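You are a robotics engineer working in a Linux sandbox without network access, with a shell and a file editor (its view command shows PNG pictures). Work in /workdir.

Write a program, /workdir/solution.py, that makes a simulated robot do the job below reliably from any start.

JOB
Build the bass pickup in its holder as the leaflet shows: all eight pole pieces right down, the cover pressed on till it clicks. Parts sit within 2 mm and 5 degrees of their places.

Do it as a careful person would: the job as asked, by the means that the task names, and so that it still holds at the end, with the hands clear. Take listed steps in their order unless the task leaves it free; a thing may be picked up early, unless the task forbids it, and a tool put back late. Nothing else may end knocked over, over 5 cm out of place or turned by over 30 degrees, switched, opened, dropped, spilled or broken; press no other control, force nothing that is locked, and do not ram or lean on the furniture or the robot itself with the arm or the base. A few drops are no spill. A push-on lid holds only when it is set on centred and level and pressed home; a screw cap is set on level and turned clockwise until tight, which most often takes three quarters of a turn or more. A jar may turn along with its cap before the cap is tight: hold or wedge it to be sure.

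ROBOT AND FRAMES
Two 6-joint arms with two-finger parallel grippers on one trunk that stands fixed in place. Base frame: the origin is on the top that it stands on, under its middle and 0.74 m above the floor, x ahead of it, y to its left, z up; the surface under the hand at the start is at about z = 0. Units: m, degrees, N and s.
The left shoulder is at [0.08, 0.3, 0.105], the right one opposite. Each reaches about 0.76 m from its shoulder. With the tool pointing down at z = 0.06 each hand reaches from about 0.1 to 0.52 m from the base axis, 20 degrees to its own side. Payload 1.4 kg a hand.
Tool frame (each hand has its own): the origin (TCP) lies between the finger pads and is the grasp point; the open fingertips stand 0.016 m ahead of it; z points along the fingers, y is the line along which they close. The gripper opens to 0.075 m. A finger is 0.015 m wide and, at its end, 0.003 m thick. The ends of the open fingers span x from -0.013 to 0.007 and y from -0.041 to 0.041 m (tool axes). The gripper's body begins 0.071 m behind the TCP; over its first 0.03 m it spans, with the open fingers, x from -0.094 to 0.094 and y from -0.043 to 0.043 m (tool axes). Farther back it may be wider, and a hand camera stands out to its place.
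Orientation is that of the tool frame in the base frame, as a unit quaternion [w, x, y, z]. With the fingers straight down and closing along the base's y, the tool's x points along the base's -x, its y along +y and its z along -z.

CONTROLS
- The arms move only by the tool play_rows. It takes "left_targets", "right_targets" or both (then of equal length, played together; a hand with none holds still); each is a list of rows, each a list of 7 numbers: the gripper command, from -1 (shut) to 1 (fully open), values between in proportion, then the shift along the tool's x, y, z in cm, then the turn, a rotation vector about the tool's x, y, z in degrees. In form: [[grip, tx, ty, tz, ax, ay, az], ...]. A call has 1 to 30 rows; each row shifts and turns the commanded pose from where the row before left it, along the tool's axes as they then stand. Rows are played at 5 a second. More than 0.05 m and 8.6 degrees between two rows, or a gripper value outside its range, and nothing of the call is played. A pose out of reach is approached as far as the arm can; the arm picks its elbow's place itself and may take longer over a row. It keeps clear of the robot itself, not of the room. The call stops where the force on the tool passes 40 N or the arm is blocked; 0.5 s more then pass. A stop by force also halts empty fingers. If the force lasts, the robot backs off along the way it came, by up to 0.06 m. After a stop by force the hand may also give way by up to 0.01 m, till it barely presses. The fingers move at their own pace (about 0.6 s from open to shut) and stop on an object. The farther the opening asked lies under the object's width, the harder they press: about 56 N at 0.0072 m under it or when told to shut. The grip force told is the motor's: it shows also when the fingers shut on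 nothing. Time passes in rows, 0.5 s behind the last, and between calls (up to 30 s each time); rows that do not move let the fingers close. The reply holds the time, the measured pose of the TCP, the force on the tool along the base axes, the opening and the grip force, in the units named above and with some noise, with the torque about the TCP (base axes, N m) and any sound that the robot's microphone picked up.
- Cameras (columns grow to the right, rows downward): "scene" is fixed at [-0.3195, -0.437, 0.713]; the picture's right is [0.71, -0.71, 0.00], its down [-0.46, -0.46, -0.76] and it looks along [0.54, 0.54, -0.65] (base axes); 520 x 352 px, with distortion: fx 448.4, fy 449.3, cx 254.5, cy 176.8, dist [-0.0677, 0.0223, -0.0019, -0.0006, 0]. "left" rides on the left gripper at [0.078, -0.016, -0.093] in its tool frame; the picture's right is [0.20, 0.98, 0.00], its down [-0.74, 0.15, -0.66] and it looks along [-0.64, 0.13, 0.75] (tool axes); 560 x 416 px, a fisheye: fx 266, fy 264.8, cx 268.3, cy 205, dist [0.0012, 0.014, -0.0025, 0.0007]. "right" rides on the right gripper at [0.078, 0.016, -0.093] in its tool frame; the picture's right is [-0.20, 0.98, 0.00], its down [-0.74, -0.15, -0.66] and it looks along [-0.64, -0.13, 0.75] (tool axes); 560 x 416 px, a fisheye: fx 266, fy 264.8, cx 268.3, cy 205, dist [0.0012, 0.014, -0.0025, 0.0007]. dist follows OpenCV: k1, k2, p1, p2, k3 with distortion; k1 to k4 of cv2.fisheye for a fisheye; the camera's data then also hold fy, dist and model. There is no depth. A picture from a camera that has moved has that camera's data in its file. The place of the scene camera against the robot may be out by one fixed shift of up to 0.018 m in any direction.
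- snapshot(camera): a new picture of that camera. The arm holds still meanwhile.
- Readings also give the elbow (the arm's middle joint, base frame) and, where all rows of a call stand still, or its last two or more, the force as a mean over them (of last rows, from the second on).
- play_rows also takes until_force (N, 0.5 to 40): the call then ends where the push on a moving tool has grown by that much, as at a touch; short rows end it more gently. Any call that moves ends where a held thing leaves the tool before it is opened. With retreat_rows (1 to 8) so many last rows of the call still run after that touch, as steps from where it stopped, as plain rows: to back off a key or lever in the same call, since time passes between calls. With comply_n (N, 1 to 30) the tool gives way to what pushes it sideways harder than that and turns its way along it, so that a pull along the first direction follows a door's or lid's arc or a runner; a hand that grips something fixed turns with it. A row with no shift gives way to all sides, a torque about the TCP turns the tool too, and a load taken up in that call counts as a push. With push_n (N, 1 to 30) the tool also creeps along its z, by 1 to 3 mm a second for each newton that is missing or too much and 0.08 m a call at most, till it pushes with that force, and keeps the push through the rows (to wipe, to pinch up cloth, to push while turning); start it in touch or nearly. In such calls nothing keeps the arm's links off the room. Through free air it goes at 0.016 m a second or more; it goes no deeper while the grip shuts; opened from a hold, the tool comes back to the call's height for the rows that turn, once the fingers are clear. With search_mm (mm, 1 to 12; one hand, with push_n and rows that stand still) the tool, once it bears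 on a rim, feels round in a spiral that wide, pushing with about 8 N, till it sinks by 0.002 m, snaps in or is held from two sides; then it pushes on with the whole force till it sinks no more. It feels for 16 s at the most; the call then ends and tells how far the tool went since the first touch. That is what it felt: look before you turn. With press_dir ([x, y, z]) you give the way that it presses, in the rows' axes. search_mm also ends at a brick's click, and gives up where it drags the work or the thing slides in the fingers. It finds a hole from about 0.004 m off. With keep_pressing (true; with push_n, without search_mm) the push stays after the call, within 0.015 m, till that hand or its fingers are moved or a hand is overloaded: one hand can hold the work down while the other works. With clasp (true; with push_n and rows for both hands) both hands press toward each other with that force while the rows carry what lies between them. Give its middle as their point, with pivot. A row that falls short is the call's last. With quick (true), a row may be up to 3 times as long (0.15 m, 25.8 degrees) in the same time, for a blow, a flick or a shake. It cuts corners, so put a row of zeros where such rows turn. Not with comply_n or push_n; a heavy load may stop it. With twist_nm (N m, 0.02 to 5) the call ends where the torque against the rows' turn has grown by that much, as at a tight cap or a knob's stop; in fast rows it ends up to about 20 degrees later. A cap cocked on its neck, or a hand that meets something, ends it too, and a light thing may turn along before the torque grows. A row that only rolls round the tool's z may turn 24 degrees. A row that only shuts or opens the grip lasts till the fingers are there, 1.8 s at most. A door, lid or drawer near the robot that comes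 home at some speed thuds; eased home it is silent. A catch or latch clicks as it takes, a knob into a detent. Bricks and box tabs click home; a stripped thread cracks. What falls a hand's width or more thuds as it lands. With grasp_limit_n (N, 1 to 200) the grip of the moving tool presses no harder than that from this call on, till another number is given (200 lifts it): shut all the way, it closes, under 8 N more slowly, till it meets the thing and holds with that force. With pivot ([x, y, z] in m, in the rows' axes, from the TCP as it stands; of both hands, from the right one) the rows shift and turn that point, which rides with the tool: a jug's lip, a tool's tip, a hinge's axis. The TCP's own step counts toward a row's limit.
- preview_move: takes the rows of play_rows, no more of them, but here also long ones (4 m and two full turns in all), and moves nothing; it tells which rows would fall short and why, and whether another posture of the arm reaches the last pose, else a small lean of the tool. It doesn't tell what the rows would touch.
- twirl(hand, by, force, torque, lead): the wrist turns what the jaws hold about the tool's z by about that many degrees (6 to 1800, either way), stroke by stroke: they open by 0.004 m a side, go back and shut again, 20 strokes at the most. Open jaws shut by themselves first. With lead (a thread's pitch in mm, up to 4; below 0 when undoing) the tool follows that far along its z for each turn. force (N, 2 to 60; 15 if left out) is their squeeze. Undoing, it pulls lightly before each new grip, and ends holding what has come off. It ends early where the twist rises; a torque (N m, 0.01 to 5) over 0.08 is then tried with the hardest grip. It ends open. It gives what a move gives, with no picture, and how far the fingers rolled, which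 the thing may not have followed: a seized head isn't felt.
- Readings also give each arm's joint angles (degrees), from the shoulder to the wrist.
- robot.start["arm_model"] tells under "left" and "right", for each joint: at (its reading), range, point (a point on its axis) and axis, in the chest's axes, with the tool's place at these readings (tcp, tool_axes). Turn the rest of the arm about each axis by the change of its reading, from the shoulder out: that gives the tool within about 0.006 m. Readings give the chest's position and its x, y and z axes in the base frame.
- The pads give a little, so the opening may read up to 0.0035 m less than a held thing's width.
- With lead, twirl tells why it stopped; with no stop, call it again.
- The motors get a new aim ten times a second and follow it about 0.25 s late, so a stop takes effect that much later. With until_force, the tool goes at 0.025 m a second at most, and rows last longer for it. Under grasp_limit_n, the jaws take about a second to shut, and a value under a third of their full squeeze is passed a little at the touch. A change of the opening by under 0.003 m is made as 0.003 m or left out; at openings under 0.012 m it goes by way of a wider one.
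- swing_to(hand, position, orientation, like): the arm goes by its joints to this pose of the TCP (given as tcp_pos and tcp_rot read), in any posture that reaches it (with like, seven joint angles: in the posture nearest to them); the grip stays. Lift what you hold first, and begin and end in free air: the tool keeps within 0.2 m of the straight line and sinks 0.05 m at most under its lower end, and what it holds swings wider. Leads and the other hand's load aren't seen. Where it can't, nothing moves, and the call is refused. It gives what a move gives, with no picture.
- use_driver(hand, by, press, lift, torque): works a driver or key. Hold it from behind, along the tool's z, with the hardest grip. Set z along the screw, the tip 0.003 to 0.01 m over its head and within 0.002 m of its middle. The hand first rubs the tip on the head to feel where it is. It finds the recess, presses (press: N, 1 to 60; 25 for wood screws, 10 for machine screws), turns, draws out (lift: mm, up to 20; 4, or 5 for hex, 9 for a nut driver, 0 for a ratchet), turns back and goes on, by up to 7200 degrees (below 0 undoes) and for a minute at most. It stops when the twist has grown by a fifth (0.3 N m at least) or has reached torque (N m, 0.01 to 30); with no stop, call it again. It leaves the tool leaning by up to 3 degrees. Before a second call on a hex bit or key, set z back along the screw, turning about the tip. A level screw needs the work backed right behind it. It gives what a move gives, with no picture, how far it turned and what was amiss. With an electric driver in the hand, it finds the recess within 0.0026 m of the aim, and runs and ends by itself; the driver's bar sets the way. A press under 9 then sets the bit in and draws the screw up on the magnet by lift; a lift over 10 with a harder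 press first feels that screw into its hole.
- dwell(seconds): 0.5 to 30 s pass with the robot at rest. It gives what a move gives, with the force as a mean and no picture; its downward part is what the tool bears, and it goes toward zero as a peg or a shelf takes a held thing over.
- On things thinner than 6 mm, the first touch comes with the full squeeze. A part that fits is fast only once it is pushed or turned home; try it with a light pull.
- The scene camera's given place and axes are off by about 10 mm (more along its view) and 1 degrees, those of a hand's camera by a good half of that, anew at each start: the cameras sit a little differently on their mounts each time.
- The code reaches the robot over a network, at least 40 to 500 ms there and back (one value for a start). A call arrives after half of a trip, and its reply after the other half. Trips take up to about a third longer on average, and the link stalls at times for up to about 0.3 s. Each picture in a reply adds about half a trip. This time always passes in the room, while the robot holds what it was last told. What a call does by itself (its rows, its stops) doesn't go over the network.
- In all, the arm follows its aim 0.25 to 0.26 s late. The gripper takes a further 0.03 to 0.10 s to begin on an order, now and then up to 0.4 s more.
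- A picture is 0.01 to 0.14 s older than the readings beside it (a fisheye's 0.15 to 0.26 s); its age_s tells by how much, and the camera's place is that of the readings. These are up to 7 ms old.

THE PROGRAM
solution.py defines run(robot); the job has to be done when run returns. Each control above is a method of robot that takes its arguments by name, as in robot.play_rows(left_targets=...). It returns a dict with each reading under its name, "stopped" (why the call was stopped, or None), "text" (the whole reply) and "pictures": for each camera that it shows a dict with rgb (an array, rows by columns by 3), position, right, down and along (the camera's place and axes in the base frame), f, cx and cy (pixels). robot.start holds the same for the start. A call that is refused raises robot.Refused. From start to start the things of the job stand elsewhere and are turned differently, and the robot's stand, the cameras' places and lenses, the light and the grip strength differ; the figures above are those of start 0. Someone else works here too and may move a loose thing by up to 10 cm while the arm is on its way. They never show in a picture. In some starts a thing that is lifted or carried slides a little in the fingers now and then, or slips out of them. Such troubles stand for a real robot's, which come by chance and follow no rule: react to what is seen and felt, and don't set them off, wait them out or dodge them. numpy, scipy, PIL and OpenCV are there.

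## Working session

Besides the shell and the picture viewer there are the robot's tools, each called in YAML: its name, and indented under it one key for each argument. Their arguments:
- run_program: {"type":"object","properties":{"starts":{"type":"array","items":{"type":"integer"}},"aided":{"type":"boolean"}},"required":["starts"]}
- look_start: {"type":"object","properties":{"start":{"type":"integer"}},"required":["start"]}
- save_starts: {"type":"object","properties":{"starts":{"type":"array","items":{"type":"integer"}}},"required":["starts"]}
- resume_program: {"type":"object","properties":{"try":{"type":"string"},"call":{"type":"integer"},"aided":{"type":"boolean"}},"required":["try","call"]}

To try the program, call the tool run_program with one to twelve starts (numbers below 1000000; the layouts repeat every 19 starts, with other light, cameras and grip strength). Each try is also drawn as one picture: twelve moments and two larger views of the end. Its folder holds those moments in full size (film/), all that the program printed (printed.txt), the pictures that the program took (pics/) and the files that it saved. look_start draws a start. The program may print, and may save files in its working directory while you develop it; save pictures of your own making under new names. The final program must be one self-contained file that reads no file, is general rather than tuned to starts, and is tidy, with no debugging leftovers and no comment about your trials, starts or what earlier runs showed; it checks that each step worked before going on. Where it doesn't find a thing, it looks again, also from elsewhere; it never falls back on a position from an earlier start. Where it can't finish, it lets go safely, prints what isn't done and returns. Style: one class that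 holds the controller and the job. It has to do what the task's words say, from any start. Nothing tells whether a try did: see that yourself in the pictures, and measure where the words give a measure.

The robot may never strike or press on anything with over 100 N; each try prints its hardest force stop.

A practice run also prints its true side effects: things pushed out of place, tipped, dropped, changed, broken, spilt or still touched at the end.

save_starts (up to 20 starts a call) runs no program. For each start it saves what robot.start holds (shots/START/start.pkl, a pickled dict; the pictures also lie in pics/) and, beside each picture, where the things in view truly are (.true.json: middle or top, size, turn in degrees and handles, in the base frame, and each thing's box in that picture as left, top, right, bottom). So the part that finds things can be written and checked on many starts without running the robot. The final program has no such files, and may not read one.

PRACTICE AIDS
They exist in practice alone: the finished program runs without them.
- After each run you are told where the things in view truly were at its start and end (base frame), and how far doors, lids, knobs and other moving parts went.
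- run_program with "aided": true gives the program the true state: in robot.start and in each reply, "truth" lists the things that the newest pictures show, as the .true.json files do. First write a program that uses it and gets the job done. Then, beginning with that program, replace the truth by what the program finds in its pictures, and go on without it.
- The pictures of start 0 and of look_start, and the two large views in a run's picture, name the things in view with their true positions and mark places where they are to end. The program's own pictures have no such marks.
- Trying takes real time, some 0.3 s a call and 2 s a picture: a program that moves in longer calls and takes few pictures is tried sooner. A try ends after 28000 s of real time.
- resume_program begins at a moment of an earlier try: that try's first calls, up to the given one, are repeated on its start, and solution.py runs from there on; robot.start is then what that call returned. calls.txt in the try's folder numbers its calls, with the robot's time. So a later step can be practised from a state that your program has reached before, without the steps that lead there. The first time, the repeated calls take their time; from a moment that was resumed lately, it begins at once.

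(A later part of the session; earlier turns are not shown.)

```bash
cd /workdir; sed -n 520,1010p solution.py
```

```text
    """How much each pixel looks like a material; tint is the log colour against the table's."""
    warmth, lightness = tint[..., 0] - tint[..., 2], tint.mean(-1)
    wood = ramp(warmth, 0.6, 0.95)
    cream = ramp(tint[..., 0], 0.25, 0.5) * ramp(warmth, 0.15, 0.35) * ramp(lightness, -0.05, 0.15)
    steel = ramp(warmth, 0.08, 0.2) * ramp(warmth, 0.75, 0.55) * ramp(lightness, -0.7, -0.45) * (1 - cream)
    return {"wood": wood, "cream": cream, "brass": np.maximum(wood, cream), "steel": steel,
            "black": ramp(lightness, -0.35, -0.7)}[colour]


def footprint_kernel(name, yaw, cell):
    """Template that answers to a thing's top in a map of its colour."""
    a, b, _ = KINDS[name].size
    grid = np.arange(-round((np.hypot(a, b) + 0.014) / cell), round((np.hypot(a, b) + 0.014) / cell) + 1) * cell
    along = abs(grid[:, None] * np.cos(yaw) + grid * np.sin(yaw))
    across = abs(grid * np.cos(yaw) - grid[:, None] * np.sin(yaw))
    outside = np.maximum(along - a, across - b)
    inside, around = outside < 0, (outside > 0.002) & (outside < 0.013)
    if name == "holder":
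        nest = (along < 0.05) & (across < 0.022)
        inside &= (along > 0.056) | (across > 0.033)
        return (inside / inside.sum() - 0.5 * around / around.sum() - 0.5 * nest / nest.sum()).astype(np.float32)
    return (inside / inside.sum() - around / around.sum()).astype(np.float32)


def disc_contrast(image, cell):
    """How far a pole's top stands out from nearly all that lies around it."""
    smooth = cv2.GaussianBlur(image, (0, 0), 0.0014 / cell)
    around = [np.roll(smooth, np.round(0.008 / cell * np.array([np.cos(a), np.sin(a)])).astype(int), (0, 1))
              for a in np.arange(12) * 30 * DEG]
    return smooth - np.sort(around, axis=0)[-3], np.median(around, axis=0)


# ---------------------------------------------------------------- fallen parts
# A part that has fallen may lie anyhow, so many guessed poses of its middle are rated by how
# near its edges would come to edges in several pictures, and the best guesses are bred on.

def tumbled_edges(name):
    """Samples about a part's middle: point, tangent, the two faces that meet there, and whether they meet in a crease."""
    a, b, height = KINDS[name].size / MM
    up, table = np.array([0, 0, 1.0]), []
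    rim = arc((0, 0), a, 0, 3, 0, ANY, 90) if name == "pole" else outline(a, b, 9.15 if name == "coil" else 5, 0, 0, ANY)[::2]
    holes = [edge for x in (9.5, 28.5) for edge in
             {"coil": arc((x, 0), 4.92, 0, 2, 0, ANY, 180), "cover": arc((x, 12), 5.37, 0, 4, 0, ANY)}.get(name, ())]
    for face in (up, -up):
        table += [(*edge[POINT] + face * height * MM / 2, *edge[TANGENT], *edge[OUTWARD], *face, 1) for edge in rim]
        table += [(*edge[POINT] + face * height * MM / 2, *edge[TANGENT], *face, *face, 1) for edge in holes]
    if name == "pole":
        table += [(*edge[POINT] + up * z * MM, *up, *turn(2, 15 * DEG) @ edge[OUTWARD], *turn(2, -15 * DEG) @ edge[OUTWARD], 0)
                  for edge in rim for z in np.linspace(-8.5, 8.5, 6)]
    return np.array(table, np.float32)


def edge_distances(rgb, explained):
    """For eight directions, how far each pixel is from an unexplained edge that runs that way."""
    image = cv2.GaussianBlur(np.log(rgb + 20), (0, 0), 1.0)
    dx, dy = (cv2.Sobel(image, -1, *order) for order in ((1, 0), (0, 1)))
    edges = cv2.Canny((400 * dx).astype(np.int16), (400 * dy).astype(np.int16), 40, 80, L2gradient=True) > explained
    direction = np.angle(-((dx + 1j * dy) ** 2).sum(2))
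    return np.array([cv2.distanceTransform(np.uint8(~(edges & (np.cos(direction - k * np.pi / 4) > 0.75))), cv2.DIST_L2, 3)
                     for k in range(8)])


def tally_guesses(shot, edges, inside, middles, axes, blur):
    """For each guess: edge samples within about blur pixels of an edge, of so many in view; likewise inner points of its colour."""
    def places(points):
        pixels = project(shot.lens, points)
        return pixels, *pixels.round().astype(int).clip(0, np.array(shot.clear.shape[::-1]) - 1).T
    to_camera = inverse(shot.camera)
    middles, axes = moved(to_camera, middles), to_camera[:3, :3] @ axes
    eye = -np.einsum("nji,nj->ni", axes, middles / np.linalg.norm(middles, axis=1, keepdims=True))
    first, second = (eye @ edges[:, k:k + 3].T > 0.1 * edges[:, 12] for k in (6, 9))
    guess, edge = np.nonzero(np.where(edges[:, 12] > 0, first | second, first ^ second))
    points = middles[guess] + np.einsum("nij,nj->ni", axes[guess], edges[edge, POINT])
    pixels, x, y = places(points)
    along = project(shot.lens, points + MM * np.einsum("nij,nj->ni", axes[guess], edges[edge, TANGENT])) - pixels
    direction = np.round(np.arctan2(along[:, 1], along[:, 0]) * 8 / np.pi).astype(int) % 8
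    met = np.exp(-0.5 * (shot.distances[direction, y, x] / blur) ** 2)
    tally = [np.bincount(guess, shot.clear[y, x] * weights, len(middles)) for weights in (met, 1)]
    _, x, y = places(middles[:, None] + inside @ axes.transpose(0, 2, 1))
    return np.array(tally + [(shot.clear[y, x] * weights).sum(0) for weights in (shot.likeness[y, x], 1)])


def first_guesses(random, name, places, likeness, count=100000):
    """Middles where the colour suits a part, and attitudes in which it may have come to rest."""
    middles = places[random.choice(len(places), count, p=likeness / likeness.sum())] + random.normal(0, 0.002, (count, 3))
    angles = random.normal(0, (0.35, 0.2, 10), (count, 3)) * (random.random((count, 3)) < (0.4, 0.4, 1))
    angles[:, 0] += np.pi / 2 * (random.random(count) < {"pole": 0.8, "coil": 0.3}.get(name, 0))
    return middles, Rotation.from_euler("xyz", angles).as_matrix()


def fittest(middles, ratings, count):
    """The best guesses, but not too many from one place."""
    order = np.argsort(-ratings)[:3 * count]
    rivals = np.tril(cdist(middles[order], middles[order]) < 0.012).sum(1)
    return order[np.argsort(rivals > count / 8, kind="stable")[:count]]


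def breed(random, name, rate, middles, axes):
    """The best pose that comes of some guesses, and its rating."""
    size = KINDS[name].size
    levers = np.r_[1, 1, 1, np.hypot(size[[1, 0, 0]], size[[2, 2, 1]] * (0.5, 0.5, 1)).clip(0.012)]
    ratings = np.concatenate([rate(middles[k:k + 5000], axes[k:k + 5000], 4) for k in range(0, len(middles), 5000)])
    for count, blur, step in ((1000, 4, 2), (600, 3, 2), (400, 3, 1.5), (250, 2.5, 1.5), (150, 2.5, 1),
                              (100, 2, 1), (60, 2, 0.7), (40, 1.5, 0.5), (20, 1.5, 0.3)):
        brood = max(8, 5000 // count)
        parents = fittest(middles, ratings, count).repeat(brood)
        twists = random.normal(0, step * MM / levers, (len(parents), 6)) * (random.random((len(parents), 6)) < 0.6)
        twists[::brood] = 0
        middles, axes = middles[parents] + twists[:, :3], axes[parents] @ Rotation.from_rotvec(twists[:, 3:]).as_matrix()
        ratings = rate(middles, axes, blur)
        best = ratings.reshape(count, brood).argmax(1) + np.arange(count) * brood
        middles, axes, ratings = middles[best], axes[best], ratings[best]
    return frame(middles[ratings.argmax()], axes[ratings.argmax()]), ratings.max()


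class PickupBuilder:
    """The controller and the job."""

    def __init__(self, robot):
        self.robot = robot
        self.state, self.cov = np.zeros(0), np.zeros((0, 0))
        self.things, self.leaflet, self.heard = [], None, ""
        self.bare_table, self.paper_border = np.zeros((2, *GROUND.shape[:2]), bool)
        self.searched = np.zeros(MIDDLE.shape[:2], bool)
        self.last_place, self.rest, self.failed_grips = np.array([0.3, 0, 0]), None, []
        self.losses, self.recoveries = {name: [] for name in KINDS}, 0
        self.arms = [self.new_arm("left", 1), self.new_arm("right", -1)]
        self.read(robot.start)
        for arm in self.arms:
            as_read = forward(arm.base, arm.joints)
            arm.mount = inverse(as_read) @ camera_pose(robot.start["pictures"][arm.name])
            # In its starting posture a hand's place is read about right, though its turn is not.
            self.state[arm.slots] = ARM_MEAN
            self.fuse(lambda state: self.tool(arm, state), arm.slots,
                      Record(pose=as_read, information=np.diag(spread(1.5, 1e3) ** -2), pull=np.zeros(6)))

    def new_arm(self, name, side):
        return Record(name=name, side=side, base=np.array([0.06, 0.3 * side, 0.105]), slots=self.new_slots(ARM_SPREAD),
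                      joints=None, command=None, aim=None, flank=np.zeros(6), friction=FRICTION.copy(), grip=1.0,
                      held=None, width=0.0, mount_known=False, parked=True)

    # ------------------------------------------------------------ the filter

    def new_slots(self, deviations):
        old = len(self.state)
        self.state = np.r_[self.state, np.zeros(len(deviations))]
        self.cov = np.pad(self.cov, (0, len(deviations)))
        self.cov[old:, old:] = np.diag(deviations ** 2)
        return np.arange(old, len(self.state))

    def set_pose(self, thing, pose, deviations, arm=None):
        """Starts a thing's estimate afresh, in the table's frame or in an arm's tool frame."""
        thing.origin, thing.arm = pose, arm
        self.state[thing.slots] = self.cov[thing.slots, :] = self.cov[:, thing.slots] = 0
        self.cov[thing.slots, thing.slots] = deviations ** 2

    def add_thing(self, name, pose):
        thing = Record(name=name, kind=KINDS[name], slots=self.new_slots(np.zeros(6)), seat=None, fallen=False)
        self.set_pose(thing, pose, spread((40, 40, 0.15), (0.15, 0.15, 0.01 if name == "pole" else 20)))
        self.things.append(thing)
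        return thing

    def rebase(self, thing, arm, spin=0.0):
        """Carries a thing's estimate over into an arm's tool frame or (None) back into the table's."""
        def model(state):
            pose = self.own_pose(thing, state) @ level(0, 0, 0, spin)
            return inverse(self.tool(arm, state)) @ pose if arm else self.tool(thing.arm, state) @ pose
        slots = np.r_[(arm or thing.arm).slots, thing.slots]
        pose, slope = self.linearise(model, slots, self.state)
        self.cov[thing.slots, :] = slope @ self.cov[slots, :]
        self.cov[:, thing.slots] = self.cov[:, slots] @ slope.T
        self.state[thing.slots] = 0
        (arm or thing.arm).held = thing if arm else None
        thing.origin, thing.arm = pose, arm

    def pin(self, thing, pose, deviations, parent=None):
        """Tells the filter that a thing has this pose in its frame, or on a parent thing."""
        def model(state):
            return (inverse(self.own_pose(parent, state)) if parent else np.eye(4)) @ self.own_pose(thing, state)
        self.fuse(model, np.r_[parent.slots, thing.slots] if parent else thing.slots,
                  Record(pose=pose, information=np.diag(deviations ** -2), pull=np.zeros(6)))

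    def loosen(self, thing, deviations):
        """Allows for a thing having shifted."""
        self.cov[thing.slots, thing.slots] += deviations ** 2

    def named(self, name):
        return [thing for thing in self.things if thing.name == name]

    def note_joints(self, arm, joints):
        """Takes over new joint readings; an error learnt at one place fades as the joint moves on."""
        flank = arm.flank if arm.command is None else np.tanh((arm.command - joints) / (0.25 * DEG))
        if arm.joints is not None:
            keep = np.exp(-abs(joints - arm.joints) / (12 * DEG) - 0.1 * abs(flank - arm.flank) - 0.005)
            slots = arm.slots[DRIFT]
            self.state[slots] *= keep
            self.cov[slots, :] *= keep[:, None]
            self.cov[:, slots] *= keep
            self.cov[slots, slots] += (1 - keep ** 2) * DRIFT_SIZE ** 2
        arm.joints, arm.flank, arm.load = joints, flank, gravity_load(arm.base, joints)

    def read(self, reply):
        for arm in self.arms:
            a = np.array(reply[arm.name + "_joint angles"])
            joints = np.array([-arm.side * a[0], a[1], a[3] - 90, a[4] - 90, arm.side * (a[5] - 90), arm.side * a[6]]) * DEG
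            # The tool's place is told more finely than the angles are.
            motion = jacobian(arm.base, joints)[:3]
            miss = reply[arm.name + "_tcp_pos"] - forward(arm.base, joints)[:3, 3]
            self.note_joints(arm, joints + motion.T @ np.linalg.solve(motion @ motion.T + 0.027 * np.eye(3), miss))
            arm.opening = reply[arm.name + "_gripper_width"]

    @staticmethod
    def joint_error(arm, state, flank, load):
        """True joint angles less their readings."""
        own = state[arm.slots]
        return own[OFFSET] + own[DRIFT] - own[PLAY] * flank + own[SAG] * load

    @staticmethod
    def foot(arm, state):
        """How the whole arm stands against the table."""
        return frame(arm.base) @ from_twist(state[arm.slots[FOOT]]) @ frame(-arm.base)

    def tool(self, arm, state=None):
        """Where the tool truly is."""
        state = self.state if state is None else state
        joints = arm.joints + self.joint_error(arm, state, arm.flank, arm.load)
        return self.foot(arm, state) @ forward(arm.base, joints) @ from_twist(state[arm.slots[PALM]])

    def mount(self, arm, state=None):
        return arm.mount @ from_twist((self.state if state is None else state)[arm.slots[MOUNT]])

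    def camera(self, arm):
        return self.tool(arm) @ self.mount(arm)

    def own_pose(self, thing, state=None):
        """A thing's pose on the table or, if it is held, in the tool frame."""
        return thing.origin @ from_twist((self.state if state is None else state)[thing.slots])

    def pose(self, thing):
        return self.tool(thing.arm) @ self.own_pose(thing) if thing.arm else self.own_pose(thing)

    def view_model(self, arm, thing):
        """The pose of a thing (None: of the tool) in an arm's camera as a function of the state."""
        def model(state):
            pose = inverse(self.mount(arm, state))
            if thing and not thing.arm:
                pose = pose @ inverse(self.tool(arm, state))
            return pose @ self.own_pose(thing, state) if thing else pose
        slots = arm.slots if thing and not thing.arm else arm.slots[MOUNT]
        return model, np.r_[slots, thing.slots] if thing else slots

    @staticmethod
    def linearise(model, slots, state):
        pose = model(state)
        back, columns = inverse(pose), []
        for slot in slots:
            nudged = state.copy()
            nudged[slot] += 1e-6
            change = back @ model(nudged)
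            columns.append((*change[:3, 3], change[2, 1], change[0, 2], change[1, 0]))
        return pose, np.array(columns).T * 1e6

    def expect(self, arm, thing):
        """Expected pose in the camera, and its covariance."""
        model, slots = self.view_model(arm, thing)
        pose, slope = self.linearise(model, slots, self.state)
        return pose, slope @ self.cov[np.ix_(slots, slots)] @ slope.T + np.diag(spread(0.15, 0.15) ** 2)

    def fuse(self, model, slots, fit):
        """Iterated Kalman update with a fitted pose."""
        soften = np.linalg.inv(np.eye(6) + fit.information * spread(0.1, 0.12) ** 2)
        information, start = soften @ fit.information, self.state
        for _ in range(3):
            pose, slope = self.linearise(model, slots, self.state)
            miss = to_twist(inverse(pose) @ fit.pose)
            cross = self.cov[:, slots] @ slope.T
            gain = cross @ np.linalg.inv(np.eye(6) + information @ slope @ cross[slots])
            self.state = start + gain @ (information @ (miss + slope @ (self.state - start)[slots]) + soften @ fit.pull)
            if np.linalg.norm(miss[:3]) < 3 * MM and np.linalg.norm(miss[3:]) < 1.5 * DEG:
                break
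        self.cov -= gain @ information @ cross.T
        self.cov = (self.cov + self.cov.T) / 2

    # ------------------------------------------------------------ seeing

    def look(self, arm):
        """Takes a picture and brings all estimates up to date; returns the things seen."""
        return self.study(arm, self.robot.snapshot(camera=arm.name)["pictures"][arm.name])

    def study(self, arm, picture):
        # The camera's place is told less truly than the tool's; it only shows whether the arm has crept on.
        joints = backward(arm.base, camera_pose(picture) @ inverse(arm.mount))
        if joints is not None and abs(joints - arm.joints).max() > 0.55 * DEG:
            self.note_joints(arm, joints)
        rgb = np.asarray(picture["rgb"], np.float32)
        shot = Record(arm=arm, lens=picture, rgb=rgb, light=136 * (rgb / 200) ** 2.2, fits={}, absent=set())
        if arm.opening > 0.018 and not arm.held:
            self.see_fingers(shot)
        shot.camera, shot.clear = self.camera(arm), self.clear_pixels(shot)
        shot.tint = self.tint(shot)
        self.track_all(shot)
        for name, sort in KINDS.items():
            known = self.named(name)
            if len(known) < sort.count or name == "pole" or any(self.is_overdue(shot, thing) for thing in known):
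                for fit in self.detect(shot, name):
                    self.take_in(shot, name, fit)
        self.note_leaflet(shot)
        if not arm.held:
            self.note_searched(shot)
        lost = [thing for thing in self.things if id(thing) in shot.absent and self.is_overdue(shot, thing)]
        for thing in lost:
            self.lose(thing)
        return shot

    def see_fingers(self, shot):
        """The fingers' outline tells where the camera sits on the hand."""
        arm, edges = shot.arm, finger_edges(shot.arm.opening)
        pose, prior = self.expect(arm, None)
        if not arm.mount_known:
            image = cv2.GaussianBlur(np.log(shot.light @ -DARK.astype(np.float32) + 3), (0, 0), 2.5)
            slopes = np.dstack([cv2.Sobel(image, -1, 1, 0), cv2.Sobel(image, -1, 0, 1)])
            shifts = np.mgrid[-10:11, -8:9, -10:11].reshape(3, -1).T * 1.5 * MM
            pixels = project(shot.lens, moved(pose, edges[:, POINT] + shifts[:, None]))
            merit = (pick_pixels(slopes, pixels) * edge_pixels(shot.lens, pose, edges)[2]).sum(2).clip(-1, 1).sum(1)
            pose, prior = pose @ frame(shifts[merit.argmax()]), np.diag(spread(2, 0.6) ** 2)
        fit = fit_edges(shot, pose, edges, prior)
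        if fit.match > 0.6:
            self.fuse(*self.view_model(arm, None), fit)
            arm.mount_known = True

    def clear_pixels(self, shot):
        """Pixels that neither the lens's rim nor the hand covers."""
        lens, arm = shot.lens, shot.arm
        clear = np.zeros(shot.rgb.shape[:2], np.uint8)
        cv2.circle(clear, (round(lens["cx"]), round(lens["cy"])), round(1.08 * lens["f"]), 1, -1)
        hulls = [np.array([(x, y, z) for x in (-94, 12) for y in (-50, 50) for z in (-59, -100)])]
        gap = arm.width / 2 + 0.0005 if arm.held else arm.opening / 2
        for mirror in (1, -1):
            for part in ([*FINGER_OUTER[:2], *FINGER_INNER[:3], (7.2, 0, -11.5)],
                         [*FINGER_OUTER[1:], *FINGER_INNER[2:], (7.2, 0, -11.5), (8, 28, -60), (8, 0, -60), (-75, 3, -60)]):
                hulls.append((np.array(part) + (0, gap / MM, 0)) * (1, mirror, 1))
        for hull in hulls:
            points = np.linspace(hull[:, None], hull[None], 6).reshape(-1, 3) * MM
            pixels = project(lens, moved(inverse(self.mount(arm)), points))
            cv2.fillConvexPoly(clear, cv2.convexHull(pixels.round().astype(np.int32)), 0)
        return cv2.erode(clear, np.ones((5, 5), np.uint8), borderValue=0)

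    def top_view(self, shot, image, z, cell, half):
        """An image as seen from above on the plane at height z: grid points, values, and which are in view."""
        camera = self.camera(shot.arm)
        middle = camera[:2, 3] + camera[:2, 2] * 0.5 * half
        steps = np.arange(-half, half, cell)
        points = np.dstack([*np.meshgrid(middle[0] + steps, middle[1] + steps, indexing="ij"), np.full((len(steps),) * 2, z)])
        return points, *self.sample(shot, image, points)

    @staticmethod
    def sample(shot, image, points):
        pixels = project(shot.lens, moved(inverse(shot.camera), points))
        return pick_pixels(image, pixels), pick_pixels(shot.clear, pixels, cv2.INTER_NEAREST) > 0

    def tint(self, shot):
        """Log colours against the table's, which is the common cool colour below the hand."""
        logs = np.log(cv2.GaussianBlur(shot.rgb, (0, 0), 0.7) + 8)
        _, values, seen = self.top_view(shot, logs, 0, 0.004, 0.25)
        values = values[seen]
        warmth = values[:, 0] - values[:, 2]
        return logs - np.median(values[warmth < np.percentile(warmth, 5) + 0.15], axis=0)

    def visible_edges(self, shot, name, pose, thing=None):
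        """The samples of a model that the camera can see, and their share of all that face it."""
        eye, sort = inverse(pose)[:3, 3], KINDS[name]
        edges = np.vstack([sort.edges, *[post_edges(eye, *post) for post in sort.posts]])
        if eye[2] < sort.size[2] / 2:      # a fallen part is seen from its foot
            edges[:, 2] = sort.size[2] - edges[:, 2]
        facing = np.sign(((eye - edges[:, POINT]) * edges[:, OUTWARD]).sum(1))
        keep = (edges[:, SIDE] == 0) | (edges[:, SIDE] == facing)
        for bounds in sort.boxes:
            keep &= ~hidden(edges[:, POINT], eye, bounds)
        edges = edges[keep]
        points = moved(pose, edges[:, POINT])
        keep = pick_pixels(shot.clear, project(shot.lens, points)[None], cv2.INTER_NEAREST)[0] > 0
        if keep.any():
            for other in self.things:
                if other is not thing and (thing or other.name != name):
                    to_other = inverse(self.pose(other)) @ shot.camera
                    a, b, height = other.kind.size
                    for bounds in [np.array([(-a, -b, 0), (a, b, height)]), *other.kind.boxes]:
                        keep &= ~hidden(moved(to_other, points), to_other[:3, 3], bounds)
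        return edges[keep], keep.mean()

    def in_view(self, shot, thing):
        """Share of a thing's edges that the picture should show."""
        if thing.arm not in (None, shot.arm):
            return 0
        pose = inverse(self.camera(shot.arm)) @ self.pose(thing)
        if np.linalg.norm(pose[:3, 3]) > (POLE_RANGE if thing.name == "pole" else 0.38):
            return 0
        return self.visible_edges(shot, thing.name, pose, thing)[1]

    def is_overdue(self, shot, thing):
        """A loose thing that should show plainly, but was not seen."""
        return (id(thing) not in shot.fits and not thing.arm and thing.seat is None and not thing.fallen
                and self.in_view(shot, thing) > 0.75)

    def track_all(self, shot):
        for thing in sorted(self.things, key=lambda thing: -thing.kind.size[0]):
            if id(thing) not in shot.fits and self.in_view(shot, thing) > (0.1 if thing.arm else 0.2):
                pose, prior = self.expect(shot.arm, thing)
                if thing.arm:
                    self.track_held(shot, thing, pose, prior)
                elif thing.fallen:
                    self.track_fallen(shot, thing, pose, prior)
                elif np.trace(prior[:3, :3]) < ((3 if thing.name == "pole" else 8) * MM) ** 2:
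                    self.track(shot, thing, pose, prior)

    def track(self, shot, thing, pose, prior):
        edges = self.visible_edges(shot, thing.name, pose, thing)[0]
        fit = fit_edges(shot, pose, edges, 2 * prior)
        if fit.match < 0.6 and not thing.seat:
            wider = fit_edges(shot, pose, edges, 2 * prior + np.diag(spread((1, 1, 0.5), (0.5, 0.5, 1)) ** 2))
            fit = wider if wider.match > fit.match + 0.05 else fit
        surprising = surprise(pose, prior, fit) > 16
        if thing.seat or thing.name == "holder":
            if fit.match > (0.8 if surprising else 0.5):
                if surprising and not thing.seat:
                    self.cov[shot.arm.slots[DRIFT], shot.arm.slots[DRIFT]] += (2 * DRIFT_SIZE) ** 2
                self.accept(shot, thing, fit)
            return
        # Steel hardly stands out in the hand's shadow; a weak match will do if it lies where it is expected.
        enough = 0.6 if surprising or np.linalg.norm(fit.pose[:3, 3] - pose[:3, 3]) > 0.002 else 0.36
        shifted_lengthwise = thing.name != "pole" and ends_found(fit, thing.kind.size[0]).min() < 0
        if fit.match > enough and not shifted_lengthwise:
            if surprising:
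                self.loosen(thing, spread((10, 10, 0), (0, 0, 5)))
            self.accept(shot, thing, fit)
        elif fit.match < 0.36:
            shot.absent.add(id(thing))

    def track_fallen(self, shot, thing, pose, prior):
        edges = self.visible_edges(shot, thing.name, pose, thing)[0]
        edges[:, COLOUR] = ANY
        fit = fit_edges(shot, pose, edges, prior)
        if fit.match > 0.6 and surprise(pose, prior, fit) < 16:
            self.accept(shot, thing, fit)

    def slides(self, thing):
        """The twists of a held part as it slides a millimetre forward or down, or swings by a degree about the pinch."""
        pinch = moved(inverse(self.own_pose(thing)), PINCH)
        return np.array([spread((1, 0, 0), 0), spread((0, 0, -1), 0), np.r_[np.cross(pinch, (0, 1, 0)), 0, 1, 0] * DEG])

    def slide_doubt(self, thing, amounts):
        twists = self.slides(thing) * np.array(amounts)[:, None]
        return twists.T @ twists

    def allow_slide(self, thing, amounts):
        self.cov[np.ix_(thing.slots, thing.slots)] += self.slide_doubt(thing, amounts)

    def track_held(self, shot, thing, pose, prior):
        """A held part lies in the hand's shadow, so its colours are not relied on, and it may have slid or swung."""
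        def fit_from(start, doubt):
            edges = self.visible_edges(shot, thing.name, start, thing)[0]
            edges[:, COLOUR] = ANY
            return fit_edges(shot, start, edges, doubt) if len(edges) > 5 else Record(match=0)
        fit, swing = fit_from(pose, 2 * prior), 1.5 if thing.name == "pole" else 10
        slid = fit.match > 0.8 and surprise(pose, prior, fit) > 12
        if fit.match < 0.85:
            doubt = prior + self.slide_doubt(thing, (0.7, 1, min(swing, 2)))
            slides = [(0, drop, angle) for drop in (0, 2.5, 5, 7.5) for angle in (0, -4, 4, -8, 8) if abs(angle) < swing]
            fits = (fit_from(pose @ from_twist(slide @ self.slides(thing)), doubt) for slide in slides)
            best = max(fits, key=lambda other: other.match)
            if best.match > max(fit.match + 0.15, 0.5):
                fit, slid = best, True
        if slid:
            self.allow_slide(thing, (1, 10, swing))
        if fit.match > 0.36:
            self.accept(shot, thing, fit)

    def accept(self, shot, thing, fit):
        self.fuse(*self.view_model(shot.arm, thing), fit)
        shot.fits[id(thing)], shot.camera = fit, self.camera(shot.arm)

    def detect(self, shot, name):
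        """Searches the whole picture for things of a kind; yields their fits."""
        if name == "pole":
            yield from self.detect_poles(shot)
            return
        sort, cell = KINDS[name], 0.0025
        for rest in sort.rests:
            points, tint, seen = self.top_view(shot, shot.tint, rest + sort.size[2], cell, 0.28)
            image = ((2 * colour_map(tint, sort.colour) - 1) * seen).astype(np.float32)
            yaws = np.arange(0, 180, 7.5) * DEG
```

```bash
cd /workdir; sed -n 1010,1500p solution.py
```

```text
            yaws = np.arange(0, 180, 7.5) * DEG
            answers = np.array([cv2.filter2D(image, -1, footprint_kernel(name, yaw, cell), borderType=cv2.BORDER_CONSTANT)
                                for yaw in yaws])
            best = answers.max(0)
            for _ in range(sort.count + 2):
                i, j = np.unravel_index(best.argmax(), best.shape)
                if best[i, j] < 0.9:
                    break
                guess = level(*points[i, j, :2], rest, yaws[answers[:, i, j].argmax()])
                best[np.linalg.norm(points - points[i, j], axis=2) < 0.02 + sort.size[1]] = 0
                fit = self.verify(shot, name, guess)
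                if fit and fit.match > 0.7 and ends_found(fit, sort.size[0]).sum() >= (1 if sort.colour == "wood" else 2):
                    fit.rest = rest
                    yield fit

    def detect_poles(self, shot):
        """A standing pole's top is redder than the table, and bluer than the block."""
        cell, guesses, camera = 0.00125, [], self.camera(shot.arm)
        points, tint, seen = self.top_view(shot, shot.tint, 0.021, cell, 0.22)
        contrast = disc_contrast(1.5 * tint[..., 0] - 0.5 * tint[..., 2], cell)[0]
        on_table = disc_contrast(tint[..., 0] - tint[..., 2], cell)[1] < 0.3
        peaks = (contrast == cv2.dilate(contrast, np.ones((11, 11)))) & (contrast > 0.1) & on_table & seen
        guesses += [frame((x, y, 0)) for x, y, _ in points[peaks][np.argsort(-contrast[peaks])][:20]]
        for block in self.named("block"):
            if id(block) in shot.fits:
                points, tint, seen = self.top_view(shot, shot.tint, 0.025, cell, 0.22)
                contrast = disc_contrast(tint[..., 2], cell)[0] * seen
                for hole in moved(self.pose(block), BLOCK_HOLES):
                    near = np.linalg.norm(points[..., :2] - hole[:2], axis=2) < 0.003
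                    if near.any() and contrast[near].max() > 0.15:
                        guesses.append(frame(hole))
        for guess in guesses:
            if np.linalg.norm(guess[:3, 3] - camera[:3, 3]) < POLE_RANGE and self.on_work_area(guess[:3, 3]):
                fit = self.verify(shot, "pole", guess)
                if fit and fit.match > 0.6:
                    fit.rest = guess[2, 3]
                    yield fit

    def on_work_area(self, point):
        return (0.02 < point[0] < 0.56 and abs(point[1]) < 0.56 and np.hypot(*point[:2]) > 0.055
                and all(np.linalg.norm(point[:2] - arm.base[:2]) > 0.05 for arm in self.arms))

    def note_searched(self, shot):
        """Collects the places where even a pole would have been seen."""
        seen = np.linalg.norm(MIDDLE - self.camera(shot.arm)[:3, 3], axis=2) < POLE_RANGE
        for height in (0, KINDS["pole"].size[2]):
            seen &= self.sample(shot, shot.clear, MIDDLE + (0, 0, height))[1]
        self.searched |= cv2.erode(seen.astype(np.uint8), np.ones((3, 3))) > 0

    def note_leaflet(self, shot):
        """Collects the places where the table lies bare, and those where it ends against pale paper."""
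        tint, seen = self.sample(shot, shot.tint, GROUND)
        seen &= np.linalg.norm(GROUND - self.camera(shot.arm)[:3, 3], axis=2) < 0.38
        warmth, lightness = tint[..., 0] - tint[..., 2], tint.mean(-1)
        table, paper = seen & (warmth < 0.22), seen & (warmth > 0.22) & (warmth < 0.8) & (lightness > -0.35)
        for thing in self.things:
            paper &= (abs(moved(inverse(self.pose(thing)), GROUND)[..., :2]) > thing.kind.size[:2] + 0.015).any(2)
        self.bare_table |= table & (warmth < 0.12) & (abs(lightness) < 0.4)
        self.paper_border[2:-1] |= table[:-3] & table[1:-2] & paper[2:-1] & paper[3:]
        self.leaflet = self.find_leaflet()

    def find_leaflet(self):
        """The leaflet's foot is the longest straight border; gives its middle, facing away, and half its length.

        Where its ends were not seen, it is taken to be as long as it may be."""
        depths, bins = np.arange(0.33, 0.66, 0.002), np.arange(-0.6, 0.6, 0.006)

        def tally(cells, yaw):
            return np.histogram2d(*(GROUND[cells] @ turn(2, yaw)).T[:2], (depths, bins))[0]
        best = (0,)
        for yaw in np.arange(-30, 30.1) * DEG:
            counts = tally(self.paper_border, yaw)
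            lines = counts[:-2] + counts[1:-1] + counts[2:] > 0
            row = lines.sum(1).argmax()
            if lines[row].sum() > best[0]:
                best = lines[row].sum(), yaw, row, lines[row]
        if best[0] < 18:
            return None
        _, yaw, row, border = best
        bare_behind = tally(self.bare_table, yaw)[row + 5:row + 17].sum(0) > 5
        merit = np.convolve(np.where(bare_behind, -1, border), np.ones(round(LEAFLET_LENGTH / 0.006)), "valid")
        first, last = bins[np.flatnonzero(merit >= merit.max() - 2)[[0, -1]]]
        middle = level(0, 0, 0, yaw) @ frame((depths[row], (first + last + LEAFLET_LENGTH) / 2, 0))
        return middle, (last - first + LEAFLET_LENGTH) / 2

    def verify(self, shot, name, guess):
        """Fits a model near a guessed pose; None if that place is taken or mostly out of view."""
        for thing in self.things:
            inside = abs(moved(inverse(self.pose(thing)), guess[:3, 3])[:2]) < thing.kind.size[:2] + 0.003
            in_block = thing.name == "block" and name == "pole" and guess[2, 3] > 0.002
            if inside.all() and not thing.arm and not in_block and (id(thing) in shot.fits or thing.seat is not None):
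                return None
        doubt = spread((4, 4, 3), (2, 2, 5)) if not shot.fits else spread((4, 4, 1), (0.5, 0.5, 5))
        if name == "pole":
            doubt = np.minimum(doubt, spread((1, 1, 3), (2, 2, 0.1)))
        best = None
        for shift in (0,) if name == "pole" else (0, 0.007, -0.007, 0.014, -0.014):
            pose = inverse(self.camera(shot.arm)) @ guess @ frame((shift, 0, 0))
            for scale in (1, 0.5):
                edges, share = self.visible_edges(shot, name, pose)
                if share < 0.6:
                    return best
                fit = fit_edges(shot, pose, edges, np.diag(doubt * scale) ** 2)
                pose = fit.pose
            if not best or fit.match > best.match:
                best = fit
            if best.match > 0.93 or best.match < 0.3:
                break
        return best

    def take_in(self, shot, name, fit):
        """Ties a find to the known thing that it agrees with, or else enters it as new."""
        unseen = [thing for thing in self.things
                  if thing.name == name and id(thing) not in shot.fits and not thing.arm and thing.seat is None]
        for thing in unseen:
            pose, prior = self.expect(shot.arm, thing)
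            if pose[:3, 0] @ fit.pose[:3, 0] < 0:
                flip = np.array([-1, -1, 1, -1, -1, 1])
                fit.pose = fit.pose @ level(0, 0, 0, np.pi)
                fit.information, fit.pull = fit.information * np.outer(flip, flip), fit.pull * flip
            if name == "holder" or surprise(pose, prior + np.diag(spread(1.5, 1.5) ** 2), fit) < 16:
                break
        else:
            pose = self.camera(shot.arm) @ fit.pose
            if name != "pole" and len(self.named(name)) >= KINDS[name].count:
                if not unseen:
                    return
                gone = min(unseen, key=lambda thing: np.linalg.norm(self.pose(thing)[:3, 3] - pose[:3, 3]))
                self.things = [thing for thing in self.things if thing is not gone]
            thing = self.add_thing(name, level(*pose[:2, 3], fit.rest, 0 if name == "pole" else yaw_of(pose)))
        self.accept(shot, thing, fit)
        self.track_all(shot)

    def solids(self, spared=()):
        """Pose and bounds of each box that fills the plate's rest or a thing on the table, and whether it stands for a cylinder."""
        boxes = [] if self.rest is None else [(self.rest, np.array([REST_SIZE * (-1, -1, 0), REST_SIZE]), False)]
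        for thing in self.things:
            if not thing.arm and not any(thing is other for other in spared):
                pose, body = self.own_pose(thing), thing.kind.size * [(-1, -1, 0), (1, 1, 1)]
                boxes += [(pose, bounds, thing.name == "pole") for bounds in [body, *thing.kind.boxes]]
        return boxes

    def relief(self, ground):
        """Height of what stands on some points of the table."""
        heights = np.zeros(ground.shape[:-1])
        for pose, bounds, _ in self.solids():
            local = moved(inverse(pose), ground)[..., :2]
            inside = ((local > bounds[0, :2] + MM) & (local < bounds[1, :2] - MM)).all(-1)
            heights[inside] = heights[inside].clip(pose[2, 3] + bounds[1, 2])
        return heights

    def explained(self, shot, things):
        """Mask of some things' edges, and of poles as a whole."""
        mask = np.zeros_like(shot.clear)
        for thing in things:
            pose = inverse(shot.camera) @ self.pose(thing)
            if thing.name == "pole":
                pixels = project(shot.lens, moved(pose, body_points("pole")))
                cv2.fillConvexPoly(mask, cv2.convexHull(pixels.round().astype(np.int32)), 255)
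            else:
                edges = self.visible_edges(shot, thing.name, pose, thing)[0]
                strokes = edges[:, None, POINT] + edges[:, None, TANGENT] * [[-2 * MM], [2 * MM]]
                cv2.polylines(mask, project(shot.lens, moved(pose, strokes)).round().astype(np.int32), False, 255)
        return cv2.dilate(mask, np.ones((3, 3), np.uint8))

    def find_fallen(self, shots, name, place):
        """The likeliest pose of a part that lies anyhow near a place, and its rating."""
        random, edges, cell = np.random.default_rng(0), tumbled_edges(name), 0.002
        ground = np.dstack([*np.mgrid[-80:80, -80:80] * cell, np.zeros((160, 160))]) + (*place[:2], 0)
        heights, off_limits = self.relief(ground), self.fixture_distance(ground.reshape(-1, 3)) < 0.005
        heights[off_limits.reshape(heights.shape)] = 1
        corners = np.mgrid[-0.9:0.9:7j, -0.9:0.9:3j, -0.5:0.5:2j].reshape(3, -1).T * KINDS[name].size

        def resting_height(middles, axes):
            offsets = corners @ axes.transpose(0, 2, 1)
            cells = ((middles[:, None] + offsets - ground[0, 0]) / cell).round().astype(int).clip(0, len(heights) - 1)
            return (heights[cells[..., 0], cells[..., 1]] - offsets[..., 2]).max(1)

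        def rate(middles, axes, blur):
            met, seen, alike, inner = sum(tally_guesses(shot, edges, 0.6 * corners[::3], middles, axes, blur) for shot in shots)
            hovering = abs(middles[:, 2] - resting_height(middles, axes) - 0.002)
            return ((met + 0.1 * len(edges)) / (seen + 0.25 * len(edges))
                    - 0.25 * ramp(alike / (inner + 1), 0.5, 0) - ramp(hovering, 0.006, 0.03))
        votes, uncovered = np.zeros((2, *heights.shape)), [thing for thing in self.things if not (thing.seat and name == "cover")]
        for shot in shots:
            shot.distances = edge_distances(shot.rgb, self.explained(shot, uncovered))
            shot.likeness = colour_map(shot.tint, "brass" if name == "coil" else KINDS[name].colour)
            for lift in (0.005, 0.015):
                likeness, seen = self.sample(shot, shot.likeness, ground + (heights + lift)[..., None] * (0, 0, 1))
                votes += seen * likeness, seen
        nearness = np.exp(-0.5 * (np.linalg.norm(ground[..., :2] - place[:2], axis=2) / 0.08) ** 2)
        likeness = (votes[0] / votes[1].clip(1) + 0.01) ** 2 * nearness
        middles, axes = first_guesses(random, name, ground.reshape(-1, 3), likeness.ravel() * ~off_limits)
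        middles[:, 2] = resting_height(middles, axes) + abs(middles[:, 2])
        pose, rating = breed(random, name, rate, middles, axes)
        pose[2, 3] += np.clip(resting_height(pose[None, :3, 3], pose[None, :3, :3])[0] - pose[2, 3], 0, 0.0015)
        return pose @ frame(KINDS[name].size * (0, 0, -0.5)), rating

    # ------------------------------------------------------------ moving

    def readings_for(self, arm, pose):
        """The joint readings at which the tool truly has this pose; None if it is out of reach."""
        palm = from_twist(self.state[arm.slots[PALM]])
        joints = backward(arm.base, inverse(self.foot(arm, self.state)) @ pose @ inverse(palm))
        return None if joints is None else joints - self.joint_error(arm, self.state, np.zeros(6), arm.load)

    def tool_at(self, arm, joints):
        """Where the tool would truly be at other readings."""
        joints = joints + self.joint_error(arm, self.state, arm.flank, arm.load)
        return self.foot(arm, self.state) @ forward(arm.base, joints) @ from_twist(self.state[arm.slots[PALM]])

    def swing(self, arm, joints):
        """Sets the commanded pose outright; the rows are reckoned from it."""
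        pose = pose_to_ask(arm.base, joints)
        position, rotation = pose[:3, 3].round(4), Rotation.from_matrix(pose[:3, :3]).as_quat().round(4)
        reply = self.robot.swing_to(hand=arm.name, position=position.tolist(), orientation=np.roll(rotation, 1).tolist())
        arm.command, arm.aim = joints.copy(), frame(position, Rotation.from_quat(rotation).as_matrix())
        self.read(reply)

    def play(self, arm, commands, rest=0, **options):
        """Leads the joints' commands through the given ones, then rests for some rows."""
        rows = []
        for command in commands:
            whole = to_twist(inverse(arm.aim) @ pose_to_ask(arm.base, command))
            count = 1 + int(max(np.linalg.norm(whole[:3]) / 0.04, np.linalg.norm(whole[3:]) / (7.5 * DEG),
                                abs(command - arm.command).max() / (9 * DEG)))
            for joints in np.linspace(arm.command, command, count + 1)[1:]:
                # The robot takes two decimals of a row; what is cut off goes into the next one.
                rows.append((to_twist(inverse(arm.aim) @ pose_to_ask(arm.base, joints)) / ROW_UNITS).round(2))
                arm.aim = arm.aim @ from_twist(rows[-1] * ROW_UNITS)
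            arm.command = command.copy()
        rows = [[float(arm.grip), *row.tolist()] for row in rows + [np.zeros(6)] * rest]
        for first in range(0, len(rows), 30):
            reply = self.robot.play_rows(**{arm.name + "_targets": rows[first:first + 30]}, **options)
            self.read(reply)
            self.heard += reply["text"]
            cut_short = reply["stopped"] or "short" in reply["text"]
            if cut_short:
                self.regain(arm)
            if arm.held and not self.has_hold(arm):
                self.lose(arm.held)
                raise InterruptedError("a part slipped out of the fingers")
            if cut_short:
                raise InterruptedError("a move was cut short")

    def regain(self, arm):
        """After a move that was cut short the commanded pose is unknown; backs off till it can be set anew."""
        for _ in range(4):
            try:
                return self.swing(arm, arm.joints)
            except self.robot.Refused:
                pose = forward(arm.base, arm.joints)
                away = np.r_[pose[:2, 3] / np.linalg.norm(pose[:2, 3]), 1] @ pose[:3, :3]
                self.read(self.robot.play_rows(**{arm.name + "_targets": [[float(arm.grip), *away.tolist(), 0, 0, 0]]}))
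        raise RuntimeError(f"the {arm.name} arm is stuck")

    @staticmethod
    def has_hold(arm):
        return -0.004 < arm.opening - arm.width < 0.002

    @staticmethod
    def trail(arm, direction, joints=None):
        """How far the commands have to lead joints that move in these directions; the shoulder's friction grows with its load."""
        load = arm.load if joints is None else gravity_load(arm.base, joints)
        return np.where(direction < 0, -arm.friction[1], arm.friction[0]) * np.where(SHOULDER, 0.45 + 0.15 * abs(load), 1)

    @staticmethod
    def holding(arm):
        """Commands that keep the joints where they are."""
        return arm.joints + np.where(arm.flank < 0, -HOLD, HOLD)

    def land(self, arm, commands, target, direction):
        """Plays commands, lets the joints come to rest, takes the strain off and learns how far they trailed."""
        flank = np.where(commands[-1] < target, -1, 1)
        self.play(arm, [*commands, commands[-1], commands[-1], target + HOLD * flank])
        if abs(target - arm.joints).max() > 2.5 * DEG:
            self.regain(arm)
            raise InterruptedError("an arm was held off its course")
        lag = ((target - arm.joints) * direction).clip(-0.3 * DEG, 0.3 * DEG)
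        arm.friction += 0.35 * lag * np.array([direction > 0, direction < 0])
        arm.friction = arm.friction.clip(0.6 * FRICTION, 1.5 * FRICTION)

    def glide(self, arm, path):
        """Follows a path of joint readings and slows down at its end."""
        path = np.array([arm.joints, *path])
        way = np.r_[0, np.cumsum(abs(np.diff(path, axis=0)).max(1) + 1e-9)]
        slow = way[-1] - np.array([4.5, 2.2, 0.9, 0.3, 0]) * DEG
        marks = np.r_[way[1:][way[1:] < slow[0] - DEG], slow[slow > 0]]
        path = np.array([np.interp(np.r_[0, marks], way, angles) for angles in path.T]).T
        lead, commands = arm.command - arm.joints, []
        for last, joints in zip(path, path[1:]):
            lead = np.where(abs(joints - last) > 0.02 * DEG, self.trail(arm, joints - last, joints), lead)
            if not commands:
                commands.append(last + 0.8 * lead)
            commands.append(joints + lead)
        ending = path[-1] - path[-5:][0]
        self.land(arm, commands, path[-1], np.sign(lead) * (ending * np.sign(lead) > 0.8 * DEG))

    def go_to(self, arm, joints):
        """A short, nearly straight move that ends with the shoulder going down."""
        count = 1 + int(np.linalg.norm(forward(arm.base, joints)[:3, 3] - forward(arm.base, arm.joints)[:3, 3]) / 0.012)
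        path = np.linspace(arm.joints, joints, count + 1)[1:]
        if joints[1] - arm.joints[1] < SHOULDER_STEP:
            path = np.vstack([path, joints])
            path[:-1, 1] = min(joints[1], arm.joints[1]) - SHOULDER_STEP
        self.glide(arm, path)

    def set_grip(self, arm, opening, **options):
        arm.grip = np.clip(2 * opening / FULL_OPENING - 1, -1, 1)
        self.play(arm, [], 1, **options)

    @staticmethod
    def lifted(arm, joints, height):
        """The posture with the tool at least that high; the hand leans outward where it has to."""
        pose = forward(arm.base, joints)
        if pose[2, 3] >= height:
            return joints
        for lean in np.arange(0, 40, 2) * DEG:
            tip = turn(2, joints[0]) @ turn(1, -lean) @ turn(2, -joints[0])
            higher = backward(arm.base, frame((*pose[:2, 3], height), tip @ pose[:3, :3]))
            if joint_margin(higher) > min(3.5 * DEG, joint_margin(joints) - DEG):
                return higher
        return joints

    def above(self, arm, pose, height):
        return self.lifted(arm, self.over(arm, pose, 0), pose[2, 3] + height)

    def upright_path(self, arm, joints, height):
        """From a posture straight up to a height."""
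        start = forward(arm.base, joints)[2, 3]
        return [self.lifted(arm, joints, z) for z in np.linspace(start, max(start, height), 2 + int(max(0, height - start) / 0.02))]

    def level_path(self, arm, stations):
        path = []
        for a, b in zip(stations, stations[1:]):
            count = 1 + int(max(abs(b - a).max() / (7 * DEG), abs(b - a)[:3].max() / (5 * DEG)))
            path += [self.lifted(arm, joints, TRAVEL_HEIGHT) for joints in np.linspace(a, b, count + 1)[1:]]
        return path

    def travel(self, arm, goal):
        """Takes an arm to the readings goal, after the other one has made way."""
        other = self.arms[arm.side > 0]
        if not other.parked:
            self.park(other)
        arm.parked = False
        self.cross(arm, goal)

    def cross(self, arm, goal):
        """Up, across and down, drawing the arm in where the way is not clear."""
        up, down = self.upright_path(arm, arm.joints, TRAVEL_HEIGHT), self.upright_path(arm, goal, TRAVEL_HEIGHT)[::-1]
        points, best = self.arm_points(arm, arm.opening, arm.held), (-np.inf,)
        for radius in (None, 0.32, 0.24):
            stations = [up[-1], down[0]]
            if radius:
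                drawn_in = backward(arm.base, hand_pose(arm.base + (radius, 0, 0), 0, 10 * DEG))
                stations[1:1] = [np.r_[joints[0], drawn_in[1:5], joints[5]] for joints in stations]
            path = self.level_path(arm, stations)
            room = min([self.room(moved(self.tool_at(arm, joints), points), [arm.held]) for joints in path[:-1]], default=1)
            if room > best[0]:
                best = room, path
            if room > 0.012:
                break
        self.glide(arm, up[1:] + best[1] + down[1:])

    def park(self, arm):
        self.cross(arm, backward(arm.base, hand_pose((0.24, 0.41 * arm.side, 0.125), 30 * DEG * arm.side)))
        arm.parked = True

    def arm_points(self, arm, opening, held=None):
        points = hand_points(arm.side, opening)
        return np.vstack([points, moved(self.own_pose(held), body_points(held.name))]) if held else points

    def fixture_distance(self, points):
        """How far some points are from the robot and the leaflet."""
        gaps = robot_distance(points) - 0.003
        if not self.leaflet:
            return gaps
        pose, half = self.leaflet
        sheet = np.array([(0, -half, 0), (0.2, half, LEAFLET_HEIGHT / np.cos(LEAFLET_LEAN))])
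        return np.minimum(gaps, box_distance(moved(inverse(pose @ frame(axes=turn(1, LEAFLET_LEAN))), points), sheet) - 0.005)

    def room(self, points, spared=()):
        """Least distance of some points from the robot, the leaflet and the things."""
        gap, low = self.fixture_distance(points).min(), points[points[:, 2] < 0.075]
        for pose, bounds, is_round in self.solids(spared) if len(low) else ():
            local = moved(inverse(pose), low)
            if is_round:
                local = np.c_[np.hypot(local[:, 0], local[:, 1]), np.zeros(len(low)), local[:, 2]]
            gap = min(gap, box_distance(local, bounds).min())
        return gap

    # ------------------------------------------------------------ fine moves
    # A joint jumps as it breaks loose, so small corrections are made with a run-up, by the few
    # joints that serve best.  The last millimetres downward are left to the shoulder alone.

    def over(self, arm, goal, gap):
        """Readings from which the shoulder, going down by gap, brings the tool to goal."""
        joints = self.readings_for(arm, goal)
        if joint_margin(joints) < DEG:
            raise InterruptedError("a place is out of reach")
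        reach = np.linalg.norm(goal[:2, 3] - arm.base[:2] - 0.02 * turn(2, joints[0])[:2, 0])
        return joints - SHOULDER * min(gap / reach, SHOULDER_SWEEP)

    def height_over(self, arm, goal, point):
        return moved(self.tool(arm), point)[2] - moved(goal, point)[2]

    def on_arrival(self, arm, goal, point):
        """Readings at which the shoulder has brought a point of the tool to its height, and the miss there."""
        joints = arm.joints.copy()
        for _ in range(3):
            pose = self.tool_at(arm, joints)
            miss = np.r_[moved(goal, point) - moved(pose, point), to_twist(goal @ inverse(pose))[3:]]
            motion = jacobian(arm.base, joints)
            motion[:3] += np.cross(motion[3:].T, pose[:3, :3] @ point).T
            joints[1] += miss[2] / motion[2, 1]
        return joints, miss, motion

    def settle(self, arm, goal, point, tolerance, gap):
        """Lines the tool up at least gap over goal, till point and turn miss by about tolerance; gives the miss in tolerances."""
        for attempt in range(7):
            if self.height_over(arm, goal, point) < gap:
                self.rise(arm, gap + 0.003 - self.height_over(arm, goal, point))
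            _, miss, motion = self.on_arrival(arm, goal, point)
            miss, motion = miss / tolerance, motion / tolerance[:, None]
            size = np.linalg.norm(miss)
            if size < 1 + 0.1 * attempt or attempt == 6:
                return size
            options = []
            free = [0, 2, 3, 4, 5] if arm.flank[2] > 0 or size > 6 or attempt > 1 else [0, 3, 4, 5]
            for chosen in (list(some) for count in range(1, 6) for some in combinations(free, count)):
                step = np.zeros(6)
                step[chosen + [1]] = np.linalg.lstsq(motion[:, chosen + [1]], miss, rcond=None)[0]
                step[1] = 0
                scatter = np.sum((motion[[0, 1, 3, 4, 5]][:, chosen] * SCATTER[chosen]) ** 2)
                left = miss - motion @ step
                options.append((np.sum(np.delete(left - motion[:, 1] * left[2] / motion[2, 1], 2) ** 2) + scatter, step))
            self.nudge(arm, min(options, key=lambda option: option[0])[1])

    def nudge(self, arm, step):
        """Turns some joints by a small step, arriving on the flank that they are on."""
        moving, target, hold, flank = step != 0, arm.joints + step, self.holding(arm), np.where(arm.flank < 0, -1, 1)
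        back, start = moving & (step * flank < 0.7 * RUN_UP), target - RUN_UP * flank
        commands = [np.where(back, start + self.trail(arm, -flank), hold)] * 2 if back.any() else []
        commands += [np.where(moving, np.where(back, start, arm.joints) + 0.5 * self.trail(arm, flank), hold),
                     np.where(moving, target + self.trail(arm, flank), hold)]
        self.land(arm, commands, target, flank * moving)

    def shoulder_path(self, arm, angle):
        """Commands that take the shoulder alone to an angle."""
        lead = self.trail(arm, SHOULDER * (angle - arm.joints[1]))[1]
        count = 2 + int(abs(angle - arm.joints[1]) / ((0.7 if lead > 0 else 1.3) * DEG))
        commands = np.linspace(arm.joints[1] + 0.8 * lead, angle + lead, count)
        return [np.where(SHOULDER, command, self.holding(arm)) for command in commands]

    def turn_shoulder(self, arm, angle):
        target = np.where(SHOULDER, angle, arm.joints)
        self.land(arm, self.shoulder_path(arm, angle), target, np.sign(target - arm.joints))

    def lower(self, arm, goal, point, tolerance):
        """Goes down to goal by the shoulder; tells whether it got there."""
        beyond, lowest = 0, np.inf
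        for attempt in range(5):
            if attempt:
                self.rise(arm, 0)
            self.turn_shoulder(arm, self.on_arrival(arm, raised(goal, -beyond), point)[0][1])
            height = self.height_over(arm, goal, point)
            if abs(height) < tolerance + 0.0002 * attempt:
                return True
            lowest = min(lowest, height)
            if lowest > 0.0035 and attempt:
                break
            beyond += 0.1 * np.clip(height, -0.003, 0.003)
        return False

    def touch(self, arm, goal, point):
        """Goes down by the shoulder till the tool bears lightly at goal."""
        self.play(arm, self.shoulder_path(arm, self.on_arrival(arm, raised(goal, -0.003), point)[0][1]), 1)

    def rise(self, arm, height):
        self.turn_shoulder(arm, arm.joints[1] - max(SHOULDER_STEP, -height / jacobian(arm.base, arm.joints)[2, 1]))

    def press(self, arm, point, force, travel=0.0):
        """Pushes straight down through a point of the tool, by leading each joint as far as its load asks."""
        motion = jacobian(arm.base, arm.joints)
        motion[:3] += np.cross(motion[3:].T, forward(arm.base, arm.joints)[:3, :3] @ point).T
        descent = np.linalg.solve(motion, (0, 0, -1.0, 0, 0, 0))
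        start = arm.joints + 0.8 * self.trail(arm, descent) * abs(np.tanh(descent / 0.5))
        end = start + descent * travel - motion[2] * force / STIFFNESS
        self.play(arm, np.linspace(start, end, 2 + int(force / 4 + travel / 0.004)), 2)

    def ease(self, arm):
```

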